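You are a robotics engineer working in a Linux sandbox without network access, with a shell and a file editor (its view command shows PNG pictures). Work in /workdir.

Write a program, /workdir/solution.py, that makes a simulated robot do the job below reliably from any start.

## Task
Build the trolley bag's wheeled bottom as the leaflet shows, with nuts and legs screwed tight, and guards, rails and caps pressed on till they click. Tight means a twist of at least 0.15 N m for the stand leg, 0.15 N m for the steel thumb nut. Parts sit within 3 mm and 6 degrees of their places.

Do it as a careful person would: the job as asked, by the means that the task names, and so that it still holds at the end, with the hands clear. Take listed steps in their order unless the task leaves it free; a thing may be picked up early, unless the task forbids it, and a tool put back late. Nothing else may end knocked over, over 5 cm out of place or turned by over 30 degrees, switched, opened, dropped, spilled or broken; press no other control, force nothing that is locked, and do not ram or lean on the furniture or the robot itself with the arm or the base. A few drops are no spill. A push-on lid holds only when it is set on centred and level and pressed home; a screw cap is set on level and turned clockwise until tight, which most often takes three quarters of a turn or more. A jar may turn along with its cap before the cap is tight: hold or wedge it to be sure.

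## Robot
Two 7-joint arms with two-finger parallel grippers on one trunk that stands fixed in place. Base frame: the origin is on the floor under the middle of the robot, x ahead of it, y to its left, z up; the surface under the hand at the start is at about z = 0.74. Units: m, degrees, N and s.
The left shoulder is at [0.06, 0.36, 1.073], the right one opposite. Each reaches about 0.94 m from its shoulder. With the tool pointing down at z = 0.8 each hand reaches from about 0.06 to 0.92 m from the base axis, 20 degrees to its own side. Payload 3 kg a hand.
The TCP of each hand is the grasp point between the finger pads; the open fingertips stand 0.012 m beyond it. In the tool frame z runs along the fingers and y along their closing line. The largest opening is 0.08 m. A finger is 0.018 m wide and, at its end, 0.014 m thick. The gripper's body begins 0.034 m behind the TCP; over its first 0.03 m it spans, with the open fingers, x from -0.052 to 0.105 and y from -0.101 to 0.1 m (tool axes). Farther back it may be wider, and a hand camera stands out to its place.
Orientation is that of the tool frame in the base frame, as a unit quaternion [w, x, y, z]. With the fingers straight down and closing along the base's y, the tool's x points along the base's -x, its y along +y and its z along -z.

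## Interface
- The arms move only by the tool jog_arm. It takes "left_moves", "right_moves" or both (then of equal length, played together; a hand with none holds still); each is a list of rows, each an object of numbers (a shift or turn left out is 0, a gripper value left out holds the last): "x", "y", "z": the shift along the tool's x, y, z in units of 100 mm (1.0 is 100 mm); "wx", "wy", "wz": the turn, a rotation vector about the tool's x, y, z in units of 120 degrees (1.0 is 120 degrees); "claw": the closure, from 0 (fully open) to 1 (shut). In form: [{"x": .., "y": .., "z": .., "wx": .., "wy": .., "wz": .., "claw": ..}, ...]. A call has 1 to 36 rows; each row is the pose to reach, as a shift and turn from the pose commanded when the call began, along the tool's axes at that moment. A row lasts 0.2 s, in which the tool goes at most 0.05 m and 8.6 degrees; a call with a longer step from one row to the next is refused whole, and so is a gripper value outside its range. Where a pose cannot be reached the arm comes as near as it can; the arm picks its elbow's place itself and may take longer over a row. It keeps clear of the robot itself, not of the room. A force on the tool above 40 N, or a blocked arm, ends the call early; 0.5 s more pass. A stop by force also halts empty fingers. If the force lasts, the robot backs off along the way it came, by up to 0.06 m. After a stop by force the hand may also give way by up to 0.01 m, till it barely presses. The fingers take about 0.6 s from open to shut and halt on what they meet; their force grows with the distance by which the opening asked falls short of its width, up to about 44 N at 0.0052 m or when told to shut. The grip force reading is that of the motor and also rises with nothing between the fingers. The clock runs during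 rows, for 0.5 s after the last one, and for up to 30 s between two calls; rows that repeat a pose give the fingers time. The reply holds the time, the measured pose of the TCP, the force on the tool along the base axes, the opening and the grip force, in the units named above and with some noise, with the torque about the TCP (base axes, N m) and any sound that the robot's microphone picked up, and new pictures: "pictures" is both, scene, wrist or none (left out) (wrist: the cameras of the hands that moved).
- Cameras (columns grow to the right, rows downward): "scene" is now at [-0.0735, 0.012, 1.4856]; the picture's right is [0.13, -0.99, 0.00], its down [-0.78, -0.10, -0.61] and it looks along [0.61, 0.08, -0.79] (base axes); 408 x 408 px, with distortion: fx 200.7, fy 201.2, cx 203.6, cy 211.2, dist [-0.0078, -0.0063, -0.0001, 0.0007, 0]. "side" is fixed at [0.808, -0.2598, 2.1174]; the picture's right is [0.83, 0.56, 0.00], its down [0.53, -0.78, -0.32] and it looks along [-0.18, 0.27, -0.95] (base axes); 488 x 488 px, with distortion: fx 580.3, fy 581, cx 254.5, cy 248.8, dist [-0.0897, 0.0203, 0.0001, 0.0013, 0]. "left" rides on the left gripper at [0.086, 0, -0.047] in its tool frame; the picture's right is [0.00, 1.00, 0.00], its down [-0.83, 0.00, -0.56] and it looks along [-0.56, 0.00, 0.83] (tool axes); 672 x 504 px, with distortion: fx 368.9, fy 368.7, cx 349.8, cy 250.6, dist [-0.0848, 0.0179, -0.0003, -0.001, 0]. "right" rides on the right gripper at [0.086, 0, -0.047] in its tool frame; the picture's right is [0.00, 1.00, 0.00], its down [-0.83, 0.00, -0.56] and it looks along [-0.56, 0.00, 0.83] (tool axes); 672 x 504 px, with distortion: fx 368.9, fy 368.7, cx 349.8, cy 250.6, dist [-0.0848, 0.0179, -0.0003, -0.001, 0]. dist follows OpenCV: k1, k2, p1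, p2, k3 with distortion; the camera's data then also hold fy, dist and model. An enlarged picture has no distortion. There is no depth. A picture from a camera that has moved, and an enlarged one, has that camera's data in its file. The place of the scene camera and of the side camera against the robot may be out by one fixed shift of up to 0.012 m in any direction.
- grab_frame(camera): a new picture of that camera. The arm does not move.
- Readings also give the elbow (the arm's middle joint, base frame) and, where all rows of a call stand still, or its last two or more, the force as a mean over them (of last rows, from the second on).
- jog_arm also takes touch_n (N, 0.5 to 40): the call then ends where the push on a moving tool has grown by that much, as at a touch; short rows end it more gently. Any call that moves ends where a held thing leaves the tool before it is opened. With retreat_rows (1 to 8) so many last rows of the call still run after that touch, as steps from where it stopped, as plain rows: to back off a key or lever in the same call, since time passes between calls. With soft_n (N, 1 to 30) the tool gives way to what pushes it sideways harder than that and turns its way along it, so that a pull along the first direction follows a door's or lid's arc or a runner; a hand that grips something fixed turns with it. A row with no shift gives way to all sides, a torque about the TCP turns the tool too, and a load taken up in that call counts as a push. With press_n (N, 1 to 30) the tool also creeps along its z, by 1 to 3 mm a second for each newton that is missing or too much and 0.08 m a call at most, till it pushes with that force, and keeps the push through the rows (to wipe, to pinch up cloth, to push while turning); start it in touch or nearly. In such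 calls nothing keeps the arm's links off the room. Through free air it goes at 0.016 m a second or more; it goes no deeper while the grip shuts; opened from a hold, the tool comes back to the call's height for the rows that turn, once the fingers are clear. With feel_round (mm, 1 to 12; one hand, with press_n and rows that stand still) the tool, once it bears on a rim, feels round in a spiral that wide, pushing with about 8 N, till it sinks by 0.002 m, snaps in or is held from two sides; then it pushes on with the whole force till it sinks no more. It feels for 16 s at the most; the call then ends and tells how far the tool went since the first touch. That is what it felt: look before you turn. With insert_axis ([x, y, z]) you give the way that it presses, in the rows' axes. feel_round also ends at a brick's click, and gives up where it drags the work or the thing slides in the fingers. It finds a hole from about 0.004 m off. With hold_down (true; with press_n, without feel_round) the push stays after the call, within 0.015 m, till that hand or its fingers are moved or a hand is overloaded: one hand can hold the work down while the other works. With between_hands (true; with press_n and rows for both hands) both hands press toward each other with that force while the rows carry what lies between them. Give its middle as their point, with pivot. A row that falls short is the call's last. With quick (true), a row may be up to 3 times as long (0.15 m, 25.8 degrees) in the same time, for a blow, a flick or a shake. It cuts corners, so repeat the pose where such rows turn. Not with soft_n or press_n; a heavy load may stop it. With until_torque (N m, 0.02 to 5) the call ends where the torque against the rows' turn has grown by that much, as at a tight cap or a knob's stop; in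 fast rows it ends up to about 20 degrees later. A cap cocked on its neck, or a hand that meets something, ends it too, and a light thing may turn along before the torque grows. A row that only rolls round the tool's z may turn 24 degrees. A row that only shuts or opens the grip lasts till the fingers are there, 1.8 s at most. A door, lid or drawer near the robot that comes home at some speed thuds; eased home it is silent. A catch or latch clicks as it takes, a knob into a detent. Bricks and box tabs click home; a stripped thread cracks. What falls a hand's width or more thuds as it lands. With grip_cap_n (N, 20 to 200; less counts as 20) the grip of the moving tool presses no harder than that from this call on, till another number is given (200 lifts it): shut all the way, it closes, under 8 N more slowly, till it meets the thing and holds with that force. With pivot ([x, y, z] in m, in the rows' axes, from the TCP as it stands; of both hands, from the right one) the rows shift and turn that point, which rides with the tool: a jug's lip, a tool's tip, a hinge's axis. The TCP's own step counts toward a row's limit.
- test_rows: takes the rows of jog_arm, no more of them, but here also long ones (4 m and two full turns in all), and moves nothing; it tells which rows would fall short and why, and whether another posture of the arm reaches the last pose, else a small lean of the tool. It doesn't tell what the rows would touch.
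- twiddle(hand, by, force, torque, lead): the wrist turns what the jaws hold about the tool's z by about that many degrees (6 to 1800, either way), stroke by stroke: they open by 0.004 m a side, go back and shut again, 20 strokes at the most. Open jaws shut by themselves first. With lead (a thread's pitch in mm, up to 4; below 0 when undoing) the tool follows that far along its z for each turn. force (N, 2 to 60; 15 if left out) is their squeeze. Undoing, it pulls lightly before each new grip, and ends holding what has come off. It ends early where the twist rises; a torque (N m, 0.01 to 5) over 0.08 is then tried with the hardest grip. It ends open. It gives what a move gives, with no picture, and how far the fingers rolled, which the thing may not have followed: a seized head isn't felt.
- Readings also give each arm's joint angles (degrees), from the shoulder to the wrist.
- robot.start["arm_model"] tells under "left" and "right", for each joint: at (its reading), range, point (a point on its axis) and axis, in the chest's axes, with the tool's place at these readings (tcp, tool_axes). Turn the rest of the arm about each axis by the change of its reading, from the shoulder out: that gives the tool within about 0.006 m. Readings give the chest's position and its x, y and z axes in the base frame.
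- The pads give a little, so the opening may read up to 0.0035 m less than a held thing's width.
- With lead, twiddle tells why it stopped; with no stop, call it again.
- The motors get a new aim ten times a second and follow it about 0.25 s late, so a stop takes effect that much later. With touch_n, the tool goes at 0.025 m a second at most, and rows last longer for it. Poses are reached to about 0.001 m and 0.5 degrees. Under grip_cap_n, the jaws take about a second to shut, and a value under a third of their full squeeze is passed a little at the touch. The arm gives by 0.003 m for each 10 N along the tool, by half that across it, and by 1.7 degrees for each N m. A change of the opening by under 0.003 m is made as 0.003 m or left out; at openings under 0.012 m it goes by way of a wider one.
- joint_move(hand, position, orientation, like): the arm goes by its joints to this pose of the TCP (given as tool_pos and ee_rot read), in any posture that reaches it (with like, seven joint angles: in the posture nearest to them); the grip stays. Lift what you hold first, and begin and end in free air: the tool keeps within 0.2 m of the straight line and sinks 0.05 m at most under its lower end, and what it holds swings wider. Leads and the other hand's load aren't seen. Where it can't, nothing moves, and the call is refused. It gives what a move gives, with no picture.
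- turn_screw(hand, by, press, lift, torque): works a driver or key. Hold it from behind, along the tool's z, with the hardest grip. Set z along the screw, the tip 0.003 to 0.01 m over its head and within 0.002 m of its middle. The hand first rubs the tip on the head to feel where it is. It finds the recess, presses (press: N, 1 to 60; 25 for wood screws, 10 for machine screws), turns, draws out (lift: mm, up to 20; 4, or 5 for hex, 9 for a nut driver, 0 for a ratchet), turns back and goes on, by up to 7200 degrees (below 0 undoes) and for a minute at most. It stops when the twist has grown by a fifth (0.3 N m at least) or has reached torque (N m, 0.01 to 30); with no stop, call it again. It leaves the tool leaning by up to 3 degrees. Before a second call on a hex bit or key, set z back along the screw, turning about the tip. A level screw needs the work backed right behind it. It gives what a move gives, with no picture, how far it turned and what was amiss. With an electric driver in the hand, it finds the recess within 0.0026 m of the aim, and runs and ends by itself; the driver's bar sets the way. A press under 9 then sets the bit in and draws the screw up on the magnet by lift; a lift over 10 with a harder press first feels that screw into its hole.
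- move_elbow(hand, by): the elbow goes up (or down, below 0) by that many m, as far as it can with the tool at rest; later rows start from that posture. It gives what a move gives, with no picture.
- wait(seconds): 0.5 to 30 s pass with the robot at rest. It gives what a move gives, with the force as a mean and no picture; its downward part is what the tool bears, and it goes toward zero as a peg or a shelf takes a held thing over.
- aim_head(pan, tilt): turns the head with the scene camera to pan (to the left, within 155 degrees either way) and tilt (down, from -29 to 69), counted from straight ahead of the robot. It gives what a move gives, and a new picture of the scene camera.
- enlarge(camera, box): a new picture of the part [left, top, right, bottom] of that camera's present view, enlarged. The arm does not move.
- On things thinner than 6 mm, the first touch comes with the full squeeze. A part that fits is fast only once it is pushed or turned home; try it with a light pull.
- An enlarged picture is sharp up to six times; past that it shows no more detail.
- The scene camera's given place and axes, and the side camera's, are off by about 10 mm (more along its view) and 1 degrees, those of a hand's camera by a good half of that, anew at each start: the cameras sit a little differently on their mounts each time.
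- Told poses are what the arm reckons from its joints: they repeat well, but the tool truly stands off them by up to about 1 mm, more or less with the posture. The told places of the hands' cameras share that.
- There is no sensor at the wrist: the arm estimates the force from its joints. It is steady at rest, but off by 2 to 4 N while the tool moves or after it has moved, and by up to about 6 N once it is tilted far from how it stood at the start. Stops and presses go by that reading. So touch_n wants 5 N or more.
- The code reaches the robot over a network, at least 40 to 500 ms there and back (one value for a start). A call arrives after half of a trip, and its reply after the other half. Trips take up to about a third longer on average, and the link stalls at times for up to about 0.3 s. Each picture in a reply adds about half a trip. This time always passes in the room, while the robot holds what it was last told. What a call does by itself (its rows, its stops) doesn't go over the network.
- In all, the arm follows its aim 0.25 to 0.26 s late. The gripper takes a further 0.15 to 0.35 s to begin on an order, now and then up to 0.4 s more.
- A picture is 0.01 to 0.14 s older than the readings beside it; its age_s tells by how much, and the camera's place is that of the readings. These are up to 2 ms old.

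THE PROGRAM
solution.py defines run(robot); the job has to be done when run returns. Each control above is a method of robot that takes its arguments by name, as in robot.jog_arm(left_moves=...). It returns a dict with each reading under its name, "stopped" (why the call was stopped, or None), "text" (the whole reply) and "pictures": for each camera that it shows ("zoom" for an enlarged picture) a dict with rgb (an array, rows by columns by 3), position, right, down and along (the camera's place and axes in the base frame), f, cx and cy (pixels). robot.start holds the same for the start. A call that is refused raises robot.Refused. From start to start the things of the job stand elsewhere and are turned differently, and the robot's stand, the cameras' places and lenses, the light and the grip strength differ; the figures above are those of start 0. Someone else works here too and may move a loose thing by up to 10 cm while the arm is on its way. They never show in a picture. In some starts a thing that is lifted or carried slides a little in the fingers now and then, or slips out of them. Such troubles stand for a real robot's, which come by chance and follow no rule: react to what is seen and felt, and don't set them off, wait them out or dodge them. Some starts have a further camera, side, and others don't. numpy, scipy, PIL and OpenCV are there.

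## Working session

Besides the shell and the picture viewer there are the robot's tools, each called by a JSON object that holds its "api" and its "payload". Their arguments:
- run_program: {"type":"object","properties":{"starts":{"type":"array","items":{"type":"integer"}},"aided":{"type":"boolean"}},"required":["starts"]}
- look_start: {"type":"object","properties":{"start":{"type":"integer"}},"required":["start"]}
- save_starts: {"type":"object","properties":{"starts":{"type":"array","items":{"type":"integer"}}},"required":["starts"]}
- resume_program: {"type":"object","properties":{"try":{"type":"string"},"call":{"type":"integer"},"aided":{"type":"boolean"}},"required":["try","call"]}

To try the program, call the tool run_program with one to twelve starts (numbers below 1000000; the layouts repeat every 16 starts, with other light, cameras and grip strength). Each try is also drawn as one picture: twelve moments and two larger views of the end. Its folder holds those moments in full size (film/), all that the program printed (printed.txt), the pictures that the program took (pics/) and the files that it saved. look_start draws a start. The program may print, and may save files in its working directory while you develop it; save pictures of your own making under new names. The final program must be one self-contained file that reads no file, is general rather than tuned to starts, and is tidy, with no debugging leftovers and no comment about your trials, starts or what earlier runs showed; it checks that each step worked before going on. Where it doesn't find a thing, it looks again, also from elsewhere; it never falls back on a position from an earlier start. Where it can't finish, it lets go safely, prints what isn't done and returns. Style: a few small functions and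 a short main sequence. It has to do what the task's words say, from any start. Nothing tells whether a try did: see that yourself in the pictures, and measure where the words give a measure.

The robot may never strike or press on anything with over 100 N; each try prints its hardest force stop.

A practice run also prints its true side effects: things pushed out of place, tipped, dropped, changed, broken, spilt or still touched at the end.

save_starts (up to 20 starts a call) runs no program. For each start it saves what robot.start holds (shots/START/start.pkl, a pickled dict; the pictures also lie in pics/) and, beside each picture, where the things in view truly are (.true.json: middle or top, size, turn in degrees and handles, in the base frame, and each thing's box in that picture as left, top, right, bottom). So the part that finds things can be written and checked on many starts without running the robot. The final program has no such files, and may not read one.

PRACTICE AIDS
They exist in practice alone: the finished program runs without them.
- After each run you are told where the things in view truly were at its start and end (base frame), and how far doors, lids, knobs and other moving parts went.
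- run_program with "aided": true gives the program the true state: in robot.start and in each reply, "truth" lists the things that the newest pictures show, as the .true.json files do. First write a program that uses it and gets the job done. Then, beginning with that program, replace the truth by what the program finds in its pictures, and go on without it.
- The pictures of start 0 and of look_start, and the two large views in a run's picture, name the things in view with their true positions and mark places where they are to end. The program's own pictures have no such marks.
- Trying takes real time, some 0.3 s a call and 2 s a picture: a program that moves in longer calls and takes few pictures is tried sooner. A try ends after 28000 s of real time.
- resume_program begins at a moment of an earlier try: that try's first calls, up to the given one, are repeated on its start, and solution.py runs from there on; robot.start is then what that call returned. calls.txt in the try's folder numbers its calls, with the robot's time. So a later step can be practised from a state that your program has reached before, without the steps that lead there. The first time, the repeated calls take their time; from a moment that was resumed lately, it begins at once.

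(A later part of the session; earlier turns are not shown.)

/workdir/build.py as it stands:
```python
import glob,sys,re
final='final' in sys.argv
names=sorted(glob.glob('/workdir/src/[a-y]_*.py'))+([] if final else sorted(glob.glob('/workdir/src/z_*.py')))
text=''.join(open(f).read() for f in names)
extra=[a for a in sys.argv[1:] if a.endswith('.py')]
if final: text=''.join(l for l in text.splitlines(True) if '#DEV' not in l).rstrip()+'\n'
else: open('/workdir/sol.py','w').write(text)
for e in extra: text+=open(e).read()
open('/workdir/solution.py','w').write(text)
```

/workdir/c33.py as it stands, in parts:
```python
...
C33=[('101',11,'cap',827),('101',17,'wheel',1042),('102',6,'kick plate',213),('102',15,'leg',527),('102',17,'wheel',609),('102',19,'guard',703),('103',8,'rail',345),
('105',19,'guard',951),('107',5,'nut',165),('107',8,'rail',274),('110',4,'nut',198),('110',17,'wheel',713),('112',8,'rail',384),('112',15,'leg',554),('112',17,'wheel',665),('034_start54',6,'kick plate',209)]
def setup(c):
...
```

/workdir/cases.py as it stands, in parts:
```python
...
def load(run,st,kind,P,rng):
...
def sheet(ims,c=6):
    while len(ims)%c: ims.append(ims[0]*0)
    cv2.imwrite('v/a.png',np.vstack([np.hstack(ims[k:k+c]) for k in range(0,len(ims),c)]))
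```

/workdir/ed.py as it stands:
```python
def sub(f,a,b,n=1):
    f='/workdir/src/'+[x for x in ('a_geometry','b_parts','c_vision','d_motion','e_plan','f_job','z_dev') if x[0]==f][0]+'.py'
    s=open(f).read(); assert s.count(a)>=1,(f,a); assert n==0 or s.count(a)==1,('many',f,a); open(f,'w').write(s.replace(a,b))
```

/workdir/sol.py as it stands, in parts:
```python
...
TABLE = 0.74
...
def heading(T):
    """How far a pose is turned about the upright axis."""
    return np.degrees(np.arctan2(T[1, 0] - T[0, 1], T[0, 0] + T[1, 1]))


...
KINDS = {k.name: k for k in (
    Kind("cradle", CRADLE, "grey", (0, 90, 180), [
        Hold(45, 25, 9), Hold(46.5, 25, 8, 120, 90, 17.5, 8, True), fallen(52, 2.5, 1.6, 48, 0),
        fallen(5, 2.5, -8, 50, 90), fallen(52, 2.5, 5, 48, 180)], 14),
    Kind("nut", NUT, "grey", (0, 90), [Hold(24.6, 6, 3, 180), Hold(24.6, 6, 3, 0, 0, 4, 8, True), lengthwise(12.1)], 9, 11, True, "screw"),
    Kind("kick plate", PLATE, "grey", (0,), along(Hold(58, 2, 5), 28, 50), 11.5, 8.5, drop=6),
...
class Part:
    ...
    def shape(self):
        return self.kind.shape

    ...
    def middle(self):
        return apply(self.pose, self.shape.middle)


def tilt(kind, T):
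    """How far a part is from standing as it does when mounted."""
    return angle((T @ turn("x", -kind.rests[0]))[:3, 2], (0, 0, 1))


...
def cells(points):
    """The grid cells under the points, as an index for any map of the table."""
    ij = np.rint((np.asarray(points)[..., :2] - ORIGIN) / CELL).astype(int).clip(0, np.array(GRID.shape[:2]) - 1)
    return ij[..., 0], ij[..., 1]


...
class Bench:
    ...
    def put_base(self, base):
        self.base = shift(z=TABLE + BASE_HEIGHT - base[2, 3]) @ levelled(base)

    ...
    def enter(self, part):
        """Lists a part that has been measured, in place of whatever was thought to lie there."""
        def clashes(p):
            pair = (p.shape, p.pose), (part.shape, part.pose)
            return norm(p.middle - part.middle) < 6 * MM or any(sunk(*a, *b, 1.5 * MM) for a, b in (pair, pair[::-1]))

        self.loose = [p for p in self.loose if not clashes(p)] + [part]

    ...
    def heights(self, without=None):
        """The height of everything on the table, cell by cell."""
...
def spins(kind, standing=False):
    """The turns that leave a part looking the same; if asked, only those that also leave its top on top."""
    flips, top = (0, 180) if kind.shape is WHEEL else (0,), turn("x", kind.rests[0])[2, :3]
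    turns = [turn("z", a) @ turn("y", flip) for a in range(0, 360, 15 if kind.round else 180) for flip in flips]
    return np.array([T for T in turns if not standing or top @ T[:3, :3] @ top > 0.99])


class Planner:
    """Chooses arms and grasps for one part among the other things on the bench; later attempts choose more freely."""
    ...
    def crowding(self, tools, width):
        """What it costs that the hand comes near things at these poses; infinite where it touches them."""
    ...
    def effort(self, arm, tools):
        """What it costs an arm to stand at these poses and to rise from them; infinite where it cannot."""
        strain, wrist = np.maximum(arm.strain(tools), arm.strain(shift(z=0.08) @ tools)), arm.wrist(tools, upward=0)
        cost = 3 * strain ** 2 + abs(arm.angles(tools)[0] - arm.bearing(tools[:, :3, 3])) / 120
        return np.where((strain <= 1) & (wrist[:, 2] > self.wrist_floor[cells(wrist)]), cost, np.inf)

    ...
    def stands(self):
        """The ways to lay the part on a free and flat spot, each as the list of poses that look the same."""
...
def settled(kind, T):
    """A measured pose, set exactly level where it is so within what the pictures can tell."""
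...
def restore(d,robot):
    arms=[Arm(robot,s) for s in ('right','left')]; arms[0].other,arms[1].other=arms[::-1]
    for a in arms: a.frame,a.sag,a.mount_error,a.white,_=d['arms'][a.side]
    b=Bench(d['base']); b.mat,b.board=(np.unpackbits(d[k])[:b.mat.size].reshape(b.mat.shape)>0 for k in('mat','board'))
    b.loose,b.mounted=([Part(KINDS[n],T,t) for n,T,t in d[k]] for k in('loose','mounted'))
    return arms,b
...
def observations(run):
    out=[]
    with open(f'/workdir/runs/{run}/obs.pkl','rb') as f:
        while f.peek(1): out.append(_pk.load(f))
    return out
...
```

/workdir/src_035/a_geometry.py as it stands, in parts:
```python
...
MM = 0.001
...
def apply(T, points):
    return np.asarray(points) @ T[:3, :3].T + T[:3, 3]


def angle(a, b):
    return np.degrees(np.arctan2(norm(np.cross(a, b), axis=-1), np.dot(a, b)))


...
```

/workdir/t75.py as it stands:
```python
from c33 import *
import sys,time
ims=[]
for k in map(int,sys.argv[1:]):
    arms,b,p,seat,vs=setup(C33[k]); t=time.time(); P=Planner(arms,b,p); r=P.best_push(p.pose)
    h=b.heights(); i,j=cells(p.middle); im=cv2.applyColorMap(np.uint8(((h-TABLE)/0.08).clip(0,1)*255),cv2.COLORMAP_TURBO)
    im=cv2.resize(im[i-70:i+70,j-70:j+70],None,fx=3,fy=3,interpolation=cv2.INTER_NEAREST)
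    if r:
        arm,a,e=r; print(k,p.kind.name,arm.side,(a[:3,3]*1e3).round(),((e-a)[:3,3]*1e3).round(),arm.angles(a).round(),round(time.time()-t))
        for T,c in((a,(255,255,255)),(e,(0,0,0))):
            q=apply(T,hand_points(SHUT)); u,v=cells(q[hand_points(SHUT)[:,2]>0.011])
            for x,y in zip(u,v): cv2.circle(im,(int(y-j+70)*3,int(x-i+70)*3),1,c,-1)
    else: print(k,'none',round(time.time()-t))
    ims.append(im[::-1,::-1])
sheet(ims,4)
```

```bash
cd /workdir && cat c33.py | head -60; cat src/a_geometry.py | sed -n 1,184p | grep -n "def resting" -A12; grep -n "def tidied" -A16 src/c_vision.py; ls runs/036_start54 | grep -v "^p" | head -20
```

```text
# cases of run 033: last measured pose of the kind in that state
from cases import *
import re
C33=[('101',11,'cap',827),('101',17,'wheel',1042),('102',6,'kick plate',213),('102',15,'leg',527),('102',17,'wheel',609),('102',19,'guard',703),('103',8,'rail',345),
('105',19,'guard',951),('107',5,'nut',165),('107',8,'rail',274),('110',4,'nut',198),('110',17,'wheel',713),('112',8,'rail',384),('112',15,'leg',554),('112',17,'wheel',665),('034_start54',6,'kick plate',209)]
def setup(c):
    run=f'033_start{c[0]}' if c[0].isdigit() else c[0]; arms,b=restore(pickle.load(open(f'runs/{run}/state_{c[1]}.pkl','rb')),R); O=observations(run)
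    bases={vs[0][0]:pose for what,name,pose,vs in O if what=='base'}; b.put_base(bases[max(n for n in bases if n<=c[3])])
    what,name,pose,vs=[o for o in O if o[0]=='measure' and o[3][-1][0]==c[3]][-1]
    kind=KINDS[name]; p=Part(kind,settled(kind,pose))
    nxt=pickle.load(open(f'runs/{run}/state_{c[1]+1}.pkl','rb')) if c[1]<19 else None
    if nxt: b.loose=[Part(KINDS[n],T,t) for n,T,t in nxt['loose']]
    b.loose=[q for q in b.loose if not(q.kind is kind and (norm(q.middle-p.middle)<0.03 or c[1]==19))]; b.enter(p)
    return arms,b,p,leaflet()[c[1]],[revive(run,n,s) for n,s in vs]
if __name__=='__main__':
    import sys
    ims=[]
    for k,c in enumerate(C33):
        if sys.argv[1:] and str(k) not in sys.argv[1:]: continue
        arms,b,p,seat,vs=setup(c)
        ims.append(crop(vs[0],p.middle,0.09,[(p.shape,p.pose)],f'{k} {c[2]}',300))
        h=b.heights(); i,j=cells(p.middle); w=h[i-70:i+70,j-70:j+70][::-1,::-1]
        ims.append(cv2.resize(cv2.applyColorMap(np.uint8(((w-TABLE)/0.08).clip(0,1)*255),cv2.COLORMAP_TURBO),(300,300),interpolation=cv2.INTER_NEAREST))
    sheet(ims,6)
363:def tidied(kind, T):
364-    """The same pose, with a round part turned about its axis so that its x axis lies level."""
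365-    if kind.round and abs(T[2, 2]) < 0.9999:
366-        return T @ turn("z", np.degrees(np.arctan2(-T[2, 0], T[2, 1])))
367-    return T
368-
369-
370-def identify(blob, kinds, view, ground):
371-    """The part that explains a blob best, or None."""
372-    tries = [(score, kind, T) for kind in kinds for score, T in guesses(kind, blob, view.eye, LEVEL, ground)]
373-    least = max([0.45] + [t[0] - 0.2 for t in tries])
374-    ranked = []
375-    for score, kind, T in (t for t in tries if t[0] > least):
376-        leans = [twist((0, 0, 0, *p)) for p in ring(0.4, 0, n=5)] if kind.round and T[2, 2] > 0.9 else []
377-        for lean in [np.eye(4)] + leans:
378-            S = fit(kind.shape, about(apply(T, kind.shape.middle), lean) @ T, [view], (4, 4, 2, 8, 8, 8))
379-            part = Part(kind, S, view.agreement(kind.shape, S)[0])
calls.txt
film
film.png
log.txt
obs.pkl
solution.py
state_6.pkl
```

```bash
cd /workdir && cat src/d_motion.py && sed -n '/^class Bench/,$p' src/c_vision.py
```

```text
# ---------------------------------------------------------------- moving

PLAIN_POSTURE = [-34, -25, 0, 150, 0, 55, -14]


class Trouble(Exception):
    """A step has failed; it may be tried again after a new look."""


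def tool_pose(position, yaw, pitch=0, roll=0):
    return shift(*position) @ turn("z", yaw) @ turn("y", pitch) @ turn("x", roll) @ DOWN


class Arm:
    """One arm with its hand camera. Poses are in the bench's axes, which calibration ties to the arm's own."""

    def __init__(self, robot, side):
        self.robot, self.side = robot, side
        self.sign = 1 if side == "left" else -1
        self.reading = robot.start
        self.frame, self.sag, self.mount_error = np.eye(4), np.eye(4), np.eye(4)
        self.white, self.other, self.clicked = None, None, False
        self.snags = []  # the poses that the hand has failed to get down to
        self.rest = tool_pose((0.36, 0.56 * self.sign, 1.0), 20 * self.sign)

    def read(self, name):
        return self.reading[f"{self.side}_{name}"]

    @property
    def pose(self):
        T = shift(*self.read("tool_pos"))
        T[:3, :3] = Rotation.from_quat(np.roll(self.read("ee_rot"), -1)).as_matrix()
        return self.sag @ self.frame @ T

    @property
    def shoulder(self):
        return self.frame[:3, 3] + (0.06, 0.36 * self.sign, 1.073)

    @property
    def opening(self):
        return self.read("grip_width")

    def holds(self, width):
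        """Whether the shut fingers stand as on a thing of this width in mm."""
        return abs(self.opening / MM - width + 0.8) < 2.2

    def at(self, T):
        miss = untwist(inv(self.pose) @ T)
        return norm(miss[:3]) < 0.02 and norm(miss[3:]) < 0.1

    def bearing(self, point):
        return np.degrees(np.arctan2(point[..., 1] - self.shoulder[1], point[..., 0] - self.shoulder[0]))

    def angles(self, T):
        """Yaw, pitch and roll of tool poses, the yaw counted within the wrist's range."""
        yaw, pitch, roll = np.degrees([np.arctan2(-T[..., 1, 0], -T[..., 0, 0]), np.arcsin(T[..., 2, 0]),
                                       np.arctan2(T[..., 2, 1], -T[..., 2, 2])])
        middle = self.bearing(T[..., :3, 3]) - 45 * self.sign
        return np.array([middle + (yaw - middle + 180) % 360 - 180, pitch, roll])

    def wrist(self, T, upward=1):
        """The middle of the wrist at tool poses; it stands out from the tool's axis toward the shoulder."""
        axis = T[..., :3, 2]
        top = T[..., :3, 3] - 0.207 * axis
        way = (self.shoulder - top) * (1, 1, upward)
        return top + 0.088 * unit(way - np.sum(way * axis, -1, keepdims=True) * axis)

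    def bend(self, T):
        """The angle of the wrist's middle joint at tool poses, with the elbow up."""
        reach = self.wrist(T, upward=0) - self.shoulder
        d = norm(reach, axis=-1)
        forearm = np.arcsin(-reach[..., 2] / d) + np.arccos(((d * d + 0.0476) / (0.7856 * d)).clip(-1, 1))
        outward = np.arctan2(np.sum(T[..., :2, 2] * unit(reach[..., :2]), -1), -T[..., 2, 2])
        return 78 - np.degrees(forearm + outward)

    def strain(self, T):
        """How awkward tool poses are: 0 is easy, and over 1 is out of reach."""
        stretch = norm(self.wrist(T) - self.shoulder, axis=-1)
        spin = abs(self.angles(T)[0] - self.bearing(T[..., :3, 3]) + 45 * self.sign)
        spin = spin + (angle(T[..., :3, 2], (0, 0, -1)) - 10).clip(0, 40)
        from_other_arm = norm(T[..., :2, 3] - 0.207 * T[..., :2, 2] - (0.25, -0.49 * self.sign), axis=-1)
        from_other_shoulder = norm(T[..., :2, 3] - self.other.shoulder[:2], axis=-1)
        return np.max([(stretch - 0.66) / 0.055, (0.3 - stretch) / 0.1, (spin - 110) / 45, (-10 - self.bend(T)) / 16,
                       (0.3 - from_other_arm) / 0.1, (0.43 - from_other_shoulder) / 0.05], 0).clip(0)

    def rows(self, poses):
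        rows = []
        for T in poses:
            v = untwist(inv(self.pose) @ T)
            rows.append(dict(zip(("x", "y", "z", "wx", "wy", "wz"), [*v[:3] * 10, *np.degrees(v[3:]) / 120])))
        return rows

    def call(self, control, **arguments):
        try:
            self.reading = {**self.reading, **control(**arguments)}
        except self.robot.Refused as refusal:
            raise Trouble(f"the {self.side} arm refuses a move ({refusal})") from refusal
        self.clicked |= any(sound in self.reading["text"].partition("heard")[2] for sound in ("snap", "click"))

    def jog(self, rows, **options):
        """Plays rows and returns why they were stopped, or None."""
        self.call(self.robot.jog_arm, **{f"{self.side}_moves": rows}, **options)
        note(self, rows, options)  #DEV
        return self.reading["stopped"]

    def line(self, start, end, step=0.045):
        """Poses from start to end, near enough to one another to serve as rows."""
        a, b = np.r_[start[:3, 3], self.angles(start)], np.r_[end[:3, 3], self.angles(end)]
        n = int(max(norm(b[:3] - a[:3]) / step, np.abs(b[3:] - a[3:]).sum() / 8)) + 1
        return [tool_pose(p[:3], *p[3:]) for p in np.linspace(a, b, n + 1)[1:]]

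    def path(self, corners, step=0.045):
        return [T for a, b in zip((self.pose, *corners), corners) for T in self.line(a, b, step)]

    def go(self, *corners, step=0.045, **options):
        """Moves along straight lines through the corners; returns why it was stopped, or None."""
        path = self.path(corners, step)
        for _ in range(8):
            stopped = self.jog(self.rows(path[:21]), **options)
            if stopped or len(path) <= 21:
                return stopped
            path = self.path(path[21:22], step) + path[22:]
        return "it does not get there"

    def settle(self, T):
        """Takes up what a move has left undone; the arm moves in whole mm along the base's axes."""
        for _ in range(3):
            miss = (T[:3, 3] - self.pose[:3, 3]) / MM
            step = np.where(abs(miss) > 0.6, np.rint(miss), 0) * MM
            aim = (T if norm(untwist(inv(self.pose) @ T)[3:]) > 0.01 else self.pose).copy()
            aim[:3, 3] = self.pose[:3, 3] + step
            if np.allclose(aim, self.pose) or self.go(aim):
                break
        return norm(self.pose[:3, 3] - T[:3, 3]) < 2 * MM

    def route(self, T):
        """The corners of the easier way to T: straight there, or with the hand upright while it turns."""
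        middle = (self.pose[:3, 3] + T[:3, 3]) / 2
        ways = [T], [tool_pose(middle, self.angles(S)[0]) for S in (self.pose, T)] + [T]
        return min(ways, key=lambda way: max(1, self.strain(np.array(self.path(way))).max()))

    def travel(self, T, height):
        """Goes up to the height, across, and down to T, once the other arm is out of the way."""
        self.other.park()
        if self.go(*(shift(z=max(0, height - S[2, 3])) @ S for S in (self.pose, *self.route(T))), T):
            raise Trouble(f"the {self.side} arm was stopped on its way")

    def grip(self, opening):
        self.jog([{"claw": float(np.clip(1 - opening / 0.08, 0, 1))}])

    def look(self, screens=()):
        """A new picture. The camera's told place is steadier than the tool's, so the tool's is tied to it."""
        self.call(self.robot.grab_frame, camera=self.side)
        view = View(self.reading["pictures"][self.side])
        view.told = self.frame @ view.told
        view.pose = view.told @ self.mount_error
        view.tool = view.told @ inv(CAMERA)
        self.sag = shift(*view.tool[:3, 3] - self.pose[:3, 3]) @ self.sag
        view.screens = [(fingers(self.opening, 4 if self.white is None else 0.5), view.tool), *screens]
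        keep(self, view)  #DEV
        return view

    def vantage(self, target, distance, pitch=25, swing=0):
        """An easy tool pose from which the camera sees the target, as nearly in the way asked as can be."""
        poses = []
        for lean, more in product((pitch, pitch - 12, pitch - 25, pitch - 40, 45), (0, 30, -30)):
            T = tool_pose((0, 0, 0), self.bearing(target) + swing + more, lean)
            poses.append(shift(*target - apply(T @ CAMERA, (0, -0.12 * distance, distance))) @ T)
        return min(poses, key=lambda T: max(self.strain(T), 0.7))

    def twisted(self):
        """Whether the upper arm or the forearm has wound up on the way."""
        return max(map(abs, self.read("joint angles")[2:5:2])) > 45

    def parked(self):
        return self.at(self.rest)

    def park(self):
        """Takes the hand out of the way, and there lets a twisted arm go back to its plain posture."""
        with suppress(Trouble):
            if not self.parked():
                self.go(shift(z=max(0, 0.93 - self.pose[2, 3])) @ self.pose, self.rest)
            if self.twisted() or not self.parked():
                orientation = np.roll(Rotation.from_matrix(self.rest[:3, :3]).as_quat(), 1)
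                self.call(self.robot.joint_move, hand=self.side, position=self.rest[:3, 3].tolist(),
                          orientation=orientation.tolist(), like=PLAIN_POSTURE)
                note(self, [], {"joint_move": 1})  #DEV
class Bench:
    """What is known of the table: the base, the boards, the loose parts and those that are mounted."""

    def __init__(self, base):
        self.put_base(base)
        self.loose, self.mounted = [], []
        self.let_go = {kind: [] for kind in KINDS.values()}  # the places where parts have left a hand
        self.mat, self.board = np.zeros((2, *GRID.shape[:2]), bool)

    def built(self):
        """The base and the mounted parts as (shape, pose); the latter keep their own poses in the base's axes."""
        return [(BASE, self.base)] + [(p.shape, self.base @ p.pose) for p in self.mounted]

    def things(self, without=None):
        return self.built() + [(p.shape, p.pose) for p in self.loose if p is not without]

    def lying(self, kind):
        return [p for p in self.loose if p.kind is kind]

    def lost(self, kind):
        """Whether a part of this kind is neither mounted nor clearly seen."""
        return sum(p.trust > SURE for p in self.lying(kind)) < self.missing(kind)

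    def missing(self, kind):
        return sum(p.kind is kind for p in leaflet()) - sum(p.kind is kind for p in self.mounted)

    def put_base(self, base):
        self.base = shift(z=TABLE + BASE_HEIGHT - base[2, 3]) @ levelled(base)

    def follow_base(self, view):
        """Measures the loose base again, with all that is on it; False where the view does not bear it out."""
        shape, spread = joined([(s, inv(self.base) @ T) for s, T in self.built()]), (2, 2, 0.5, 0.1, 0.1, 1)
        base, share = best_fit(shape, [self.base], view, spread)
        hidden = view.agreement(shape, base)[1] < 100
        if share < (0.53 if self.mounted else 0.65) and not hidden:
            turned = [about(view.tool[:3, 3], turn("z", a)) @ self.base for a in (0, 2, 4, -2, *range(-4, -20, -3))]
            base, share = best_fit(shape, [base] + [view.slide(shape, T, 40) for T in turned], view, spread, WIDE[3:])
        log("base", (untwist(inv(self.base) @ base) * (1e3, 1e3, 1e3, 57, 57, 57)).round(1), np.round(view.agreement(shape, base), 2))  #DEV
        record("base", SHELL, self.base, [view.behind(self.built()[1:])])  #DEV
        if share > 0.4:
            self.put_base(base)
        return share > 0.4 or hidden

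    def gap(self, seat, view):
        """How many mm above its seat a view shows a part to stand; None where it does not stand there."""
        lifts = [shift(z=z * MM) for z in np.linspace(0, seat.kind.lead, 4)]
        self.follow_base(view.behind([(seat.shape, lift @ self.base @ seat.pose) for lift in lifts[::3]]))
        place, view = self.base @ seat.pose, view.behind(self.built())
        pose, share = best_fit(seat.shape, [lift @ place for lift in lifts], view, (0.3, 0.3, 2, 0.5, 0.5, 0.5), WIDE[2:])
        off = (pose - place)[:3, 3] / MM
        record("check", seat.kind, pose, [view])  #DEV
        log("gap", seat.kind.name, off.round(1), (untwist(inv(place) @ pose)[3:] * 57).round(1), np.round(view.agreement(seat.shape, pose), 2))  #DEV
        upright = norm(untwist(inv(place) @ pose)[3:]) < np.radians(5)
        return off[2] if share > 0.45 and norm(off[:2]) < 2.5 and upright and off[2] > -2.5 else None

    def likeliest(self, kind, poses, views):
        """The part at the pose that the views bear out best, trusted as far as the weakest of those that show it."""
        def worth(T):
            possible = not any(sunk(shape, T, *thing) for thing in [(DESK, np.eye(4)), *self.built()])
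            return possible, sum((support(v, shape, T) - 0.3) * np.sqrt(v.agreement(shape, T)[1]) for v in views)

        shape = kind.shape
        pose = max(poses, key=worth)
        shows = [v for v in views if v.agreement(shape, pose)[1] > 0.3 * v.unscreened().agreement(shape, pose)[1]]
        return Part(kind, pose, min(support(view, shape, pose) for view in shows) if len(shows) > 1 else 0)

    def enter(self, part):
        """Lists a part that has been measured, in place of whatever was thought to lie there."""
        def clashes(p):
            pair = (p.shape, p.pose), (part.shape, part.pose)
            return norm(p.middle - part.middle) < 6 * MM or any(sunk(*a, *b, 1.5 * MM) for a, b in (pair, pair[::-1]))

        self.loose = [p for p in self.loose if not clashes(p)] + [part]

    def footprint(self, shape, T):
        return stamp(shape, T, T[:3, 3] + (0, 0, 99), TABLE)

    def boards(self):
        return [hull(blob) for blob in blobs(grown(grown(self.board & self.on_mat(), -3 * MM), 3 * MM), 0.02)]

    def on_mat(self):
        return hull(grown(self.mat, -4 * MM))

    def clutter(self):
        """Where something other than the kit, such as the leaflet, stands on the mat."""
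        free = np.any([self.mat, *self.boards(), grown(self.footprint(BASE, self.base), 15 * MM)], 0)
        other = grown(grown(~free & self.on_mat(), 6 * MM), -6 * MM)
        large = grown(grown(other, -45 * MM), 62 * MM) & grown(grown(other, -10 * MM), 14 * MM)
        return np.any([np.zeros_like(large), *map(hull, blobs(large, 0))], 0)

    def ground(self):
        """The height of what a loose part would lie on, cell by cell."""
        return np.where(self.footprint(BASE, self.base), self.base[2, 3], TABLE + BOARD_HEIGHT * np.any(self.boards(), 0))

    def heights(self, without=None):
        """The height of everything on the table, cell by cell."""
        clutter = self.clutter()
        depth = cv2.dilate(np.cumsum(clutter, 0, np.float32), np.ones((1, 41))) * CELL
        heights = self.ground() + clutter * (LEAFLET_SLOPE * (depth - 8 * MM)).clip(0.02, 0.3)
        for shape, T in self.things(without):
            raise_relief(heights, shape, T)
        return heights

    def colours(self, view, white):
        """The view's colour map; the mat and the boards that it shows are remembered."""
        index, light = view.colour_map(white, LEVEL)
        seen = {name: index == k for k, name in enumerate(COLOURS)}
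        self.mat |= blur(seen["mat"], 2) > 0.6
        self.board |= (blur(seen["board"], 2) > 0.6) & ~self.covered(view)
        return seen, index < 0, light

    def covered(self, view, but=None):
        """Where the mounted parts show in a view's map, but for those of one colour."""
        spots = [stamp(p.shape, self.base @ p.pose, view.eye, LEVEL) for p in self.mounted if p.kind.colour != but]
        return grown(sum(spots, np.zeros(self.mat.shape, np.uint8)) > 0, 3 * MM)

    def near(self, point, without=None, reach=0.13):
        """The things that may hide some of what lies at a point."""
        return [(s, T) for s, T in self.things(without) if s is BASE or norm(T[:3, 3] - point) < reach]

    def candidates(self, view, white, margin):
        """The cells that a view does not show, and by colour those where a loose part may be and those in doubt."""
        seen, unseen, light = self.colours(view, white)
        unseen |= norm(GRID - view.eye[:2], axis=2) > 1.15 * (view.eye[2] - LEVEL)
        base, clutter = stamp(BASE, self.base, view.eye, LEVEL) > 0, self.clutter()
        covered, rim = self.covered(view), grown(base, 3 * MM) & ~grown(base, -12 * MM)
        for blob in blobs(~(seen["mat"] | seen["board"] | unseen | covered | grown(base, 10 * MM)), 0.003):
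            clutter |= blob & (clutter[blob].mean() > 0.3)
        beyond = cv2.distanceTransform(np.uint8(~self.on_mat()), cv2.DIST_L2, 3) * CELL
        free = (beyond < margin) & ~grown(clutter, 4 * MM) & ~unseen
        coloured = self.covered(view, but="grey")
        masks = {name: (mask & free & ~coloured, covered) for name, mask in seen.items()}
        grey = seen["grey"] & free & ~rim & ~covered
        grey = grey & ~base & (beyond == 0) | standing_out(light, grey & base) | standing_out(light, grey & (beyond > 0))
        masks["grey"] = grey, covered | rim
        return unseen, masks

    def strangers(self, view, white, kind):
        """Where a view shows something unknown of about a kind's colour and size, on the mat or beside it."""
        known = [stamp(p.shape, p.pose, view.eye, LEVEL) for p in self.loose if p.trust > SURE]
        mask = self.candidates(view, white, 0.25)[1][kind.colour][0] & ~grown(sum(known, np.zeros(self.mat.shape)) > 0, 3 * MM)
        sizes = np.sort(np.ptp(kind.shape.corners, axis=0))
        return [GRID[blob].mean(0) for blob in blobs(grown(grown(mask, -CELL), CELL), 0.15 * sizes[1] * sizes[2])
                if blob.sum() * CELL ** 2 < 4 * sizes[1] * sizes[2]]

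    def notice(self, view, white):
        """Brings the list of loose parts up to date with a view."""
        unseen, masks = self.candidates(view, white, 0.03)
        rivals, kept, taken = [], [], np.zeros(unseen.shape, bool)
        for part in self.loose:
            spot = stamp(part.shape, part.pose, view.eye, LEVEL) > 0
            if unseen[spot].mean() > 0.08:
                kept.append(part)
                taken |= spot
            else:
                clear = view.behind(self.near(part.middle, part))
                pose = fit(part.shape, part.pose, [clear], (3, 3, 1, 3, 3, 3))
                rivals.append(Part(part.kind, pose, clear.agreement(part.shape, pose)[0]))
        wanted = [k for k in KINDS.values() if self.missing(k)]
        for colour, (mask, unsure) in masks.items():
            alike = [k for k in wanted if k.colour == colour]
            if alike:
                rivals += detect(view.behind(self.built()[1:]), mask & ~taken, unseen, unsure, alike, self.ground())
        for part, old in product(rivals, self.loose):
            if part.kind is old.kind and norm(part.middle - old.middle) < 0.012:
                part.pose = facing(part.kind, part.pose, old.pose)
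        for part in sorted(rivals, key=lambda p: -glimpse(p, view)):
            spot = stamp(part.shape, part.pose, view.eye, LEVEL) > 0
            if part.trust > 0.35 and taken[spot].mean() < 0.4:
                kept.append(part)
                taken |= spot
        ranked = [sorted((p for p in kept if p.kind is k), key=lambda p: -p.trust) for k in wanted]
        self.loose = [p for parts in ranked for n, p in enumerate(parts) if n < self.missing(p.kind) or p.trust > SURE]
```

```bash
cd /workdir && cat > t76.py <<'EOF'
from c33 import *
import sys
run='036_start54'
arms,b=restore(pickle.load(open(f'runs/{run}/state_6.pkl','rb')),R) if False else setup(C33[15])[:2]
O=observations(run)
ms=[o for o in O if o[0]=='measure']
bases=[o for o in O if o[0]=='base']
print(bases[-1][2][:3,3]); b.put_base(bases[-1][2])
ims=[]
for what,name,pose,vs in ms[1:]:
    kind=KINDS[name]; p=Part(kind,settled(kind,pose))
    b.loose=[q for q in b.loose if q.kind is not kind]; b.enter(p)
    P=Planner(arms,b,p)
    print(p.middle.round(4),heading(p.pose),tilt(kind,p.pose))
    poses=p.pose@spins(kind)
    eff=np.array([[P.effort(a,poses@g.tool) for a in arms] for g in P.grasps]).min((1,2))
    cr=np.array([P.crowding(poses@g.tool,g.width) for g in P.grasps]).min(1)
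    print('effort ok',np.isfinite(eff).sum(),'crowd ok',np.isfinite(cr).sum(),'both',np.isfinite(eff+cr).sum(),len(eff))
    h=b.heights(); i,j=cells(p.middle); w=h[i-70:i+70,j-70:j+70][::-1,::-1]
    ims.append(cv2.resize(cv2.applyColorMap(np.uint8(((w-TABLE)/0.04).clip(0,1)*255),cv2.COLORMAP_TURBO),(400,400),interpolation=cv2.INTER_NEAREST))
sheet(ims,3)
EOF
python3 build.py && python3 t76.py
```

```text
[0.66246222 0.11604234 0.7677    ]
[ 0.7939 -0.031   0.7586] 74.84521627908364 23.511131062968055
effort ok 23 crowd ok 0 both 0 405
[ 0.803  -0.0082  0.7463] 72.07361941819678 3.8667183391667486
effort ok 122 crowd ok 0 both 0 405
[ 0.8051 -0.0073  0.7461] 70.06744555308532 3.7902708688178937
effort ok 122 crowd ok 4 both 2 405
[0.8243 0.0079 0.7458] 65.4733519026291 3.5803288321638016
effort ok 75 crowd ok 55 both 2 405
[0.8254 0.0082 0.7458] 64.96086208515614 3.6180617312415406
effort ok 75 crowd ok 48 both 1 405
```

View /workdir/v/a.png

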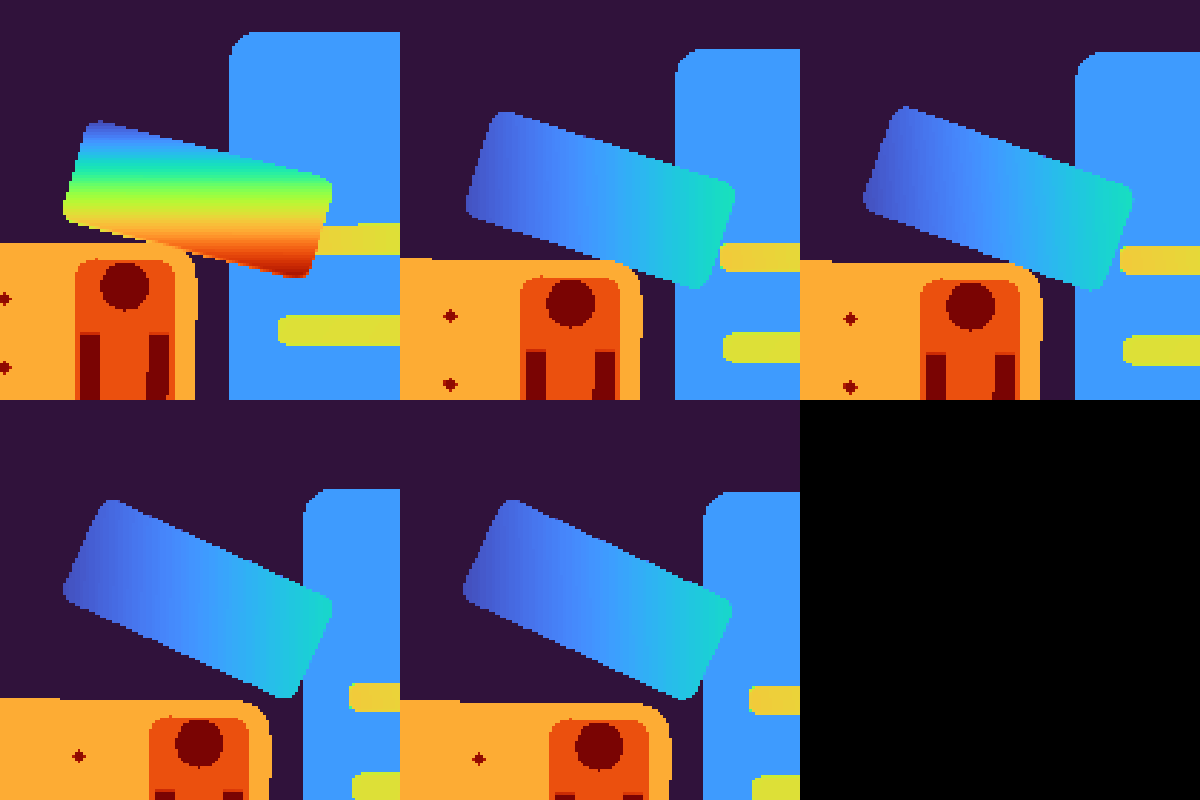

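```bash
cd /workdir && cat > ed1.py <<'EOF'
from ed import sub
sub('e','''    def stands(self):
        """The ways to lay the part on a free and flat spot, each as the list of poses that look the same."""''',
'''    def stands(self, pose):
        """The ways to lay the part on a free and flat spot, other than at this pose; each lists poses that look alike."""''')
sub('e','''                if highest[under].max() - lowest[under].min() < MM:
''','''                same = norm(apply(poses[0] - pose, shape.middle)) < 0.01 and angle(poses[0, :3, 2], pose[:3, 2]) < 10
                if highest[under].max() - lowest[under].min() < MM and not same:
''')
sub('e','stands = self.stands() if','stands = self.stands(pose) if')
sub('e','(points[:, 2] > z + 3 * MM)]','(points[:, 2] > z + 1.5 * MM)]')
EOF
python3 ed1.py && grep -n "def apply" -A4 src/a_geometry.py && grep -n "def angle" -A4 src/a_geometry.py && python3 build.py && time python3 t75.py 15 && cat t74.py
```

```text
53:def apply(T, points):
54-    return np.asarray(points) @ T[:3, :3].T + T[:3, 3]
55-
56-
57-def angle(a, b):
57:def angle(a, b):
58-    return np.degrees(np.arctan2(norm(np.cross(a, b), axis=-1), np.dot(a, b)))
59-
60-
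61-def heading(T):
15 kick plate right [ 799. -122.  770.] [ 0. 53.  0.] [ 15. -20.   0.] 8
# follow the planner offline through its stops
from cases import *
import sys,time
L=[]; sol.log=lambda *a:L.append(a)
for run in sys.argv[1].split(','):
  for st in map(int,sys.argv[2].split(',')):
    arms,b=restore(pickle.load(open(f'runs/{run}/state_{st}.pkl','rb')),R); seat=leaflet()[st]
    p=b.lying(seat.kind)[0]; p.pose=settled(p.kind,p.pose); out=[]; t=time.time()
    for k in range(5):
        m=Planner(arms,b,p).next_move(p.pose,b.base@seat.pose)
        if not m: out.append('NONE'); break
        out.append(f"c{L[-1][1]} {m.arm.side[0]}{m.arm.angles(p.pose@m.spin@m.grasp.tool).round()[:2]}>{(m.goal[:2,3]*1e3).round()}t{tilt(p.kind,m.goal):.0f}")
        if m.final: break
        p.pose=b.base@m.goal
    print(run[4:],st,p.kind.name,*out,round(time.time()-t),flush=True)
real	0m8.655s
user	0m8.724s
sys	0m0.187s
```

```bash
cd /workdir && python3 t74.py 035_start55,035_start70 6,9,12,14,16,18 2>&1 | tail -14
```

```text
start55 6 kick plate c3.9 r[90. -0.]>[62.  0.]t0 1
start55 9 handle c0.9 l[-90.  -0.]>[-58.  -0.]t0 1
start55 12 collar c0.3 l[43. -0.]>[-76. 108.]t0 1
start55 14 leg c29.2 l[-9.  2.]>[ -93. -200.]t90 c18.4 r[ 75. -30.]>[-100. -310.]t0 c2.0 l[-45.  -0.]>[-76. 108.]t0 8
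start55 16 wheel c0.1 l[ 0. -0.]>[ 37. 108.]t0 1
start55 18 guard c0.2 l[-0. -0.]>[ 37. 108.]t0 1
start70 6 kick plate c41.3 r[91. -0.]>[-6.  0.]t0 c8.0 l[-2. -0.]>[62.  0.]t0 3
start70 9 handle c1.0 r[90. -0.]>[-58.   0.]t0 1
start70 12 collar c6.1 l[56. -8.]>[-76. 108.]t0 0
start70 14 leg c30.6 l[-56.   2.]>[20.  0.]t90 c18.7 l[ -2. -30.]>[-6. 50.]t0 c1.9 l[-17.  -0.]>[-76. 108.]t0 4
start70 16 wheel c0.1 l[-0. -0.]>[ 37. 108.]t0 1
start70 18 guard c3.7 l[-0. -0.]>[ 37. 108.]t0 1
```

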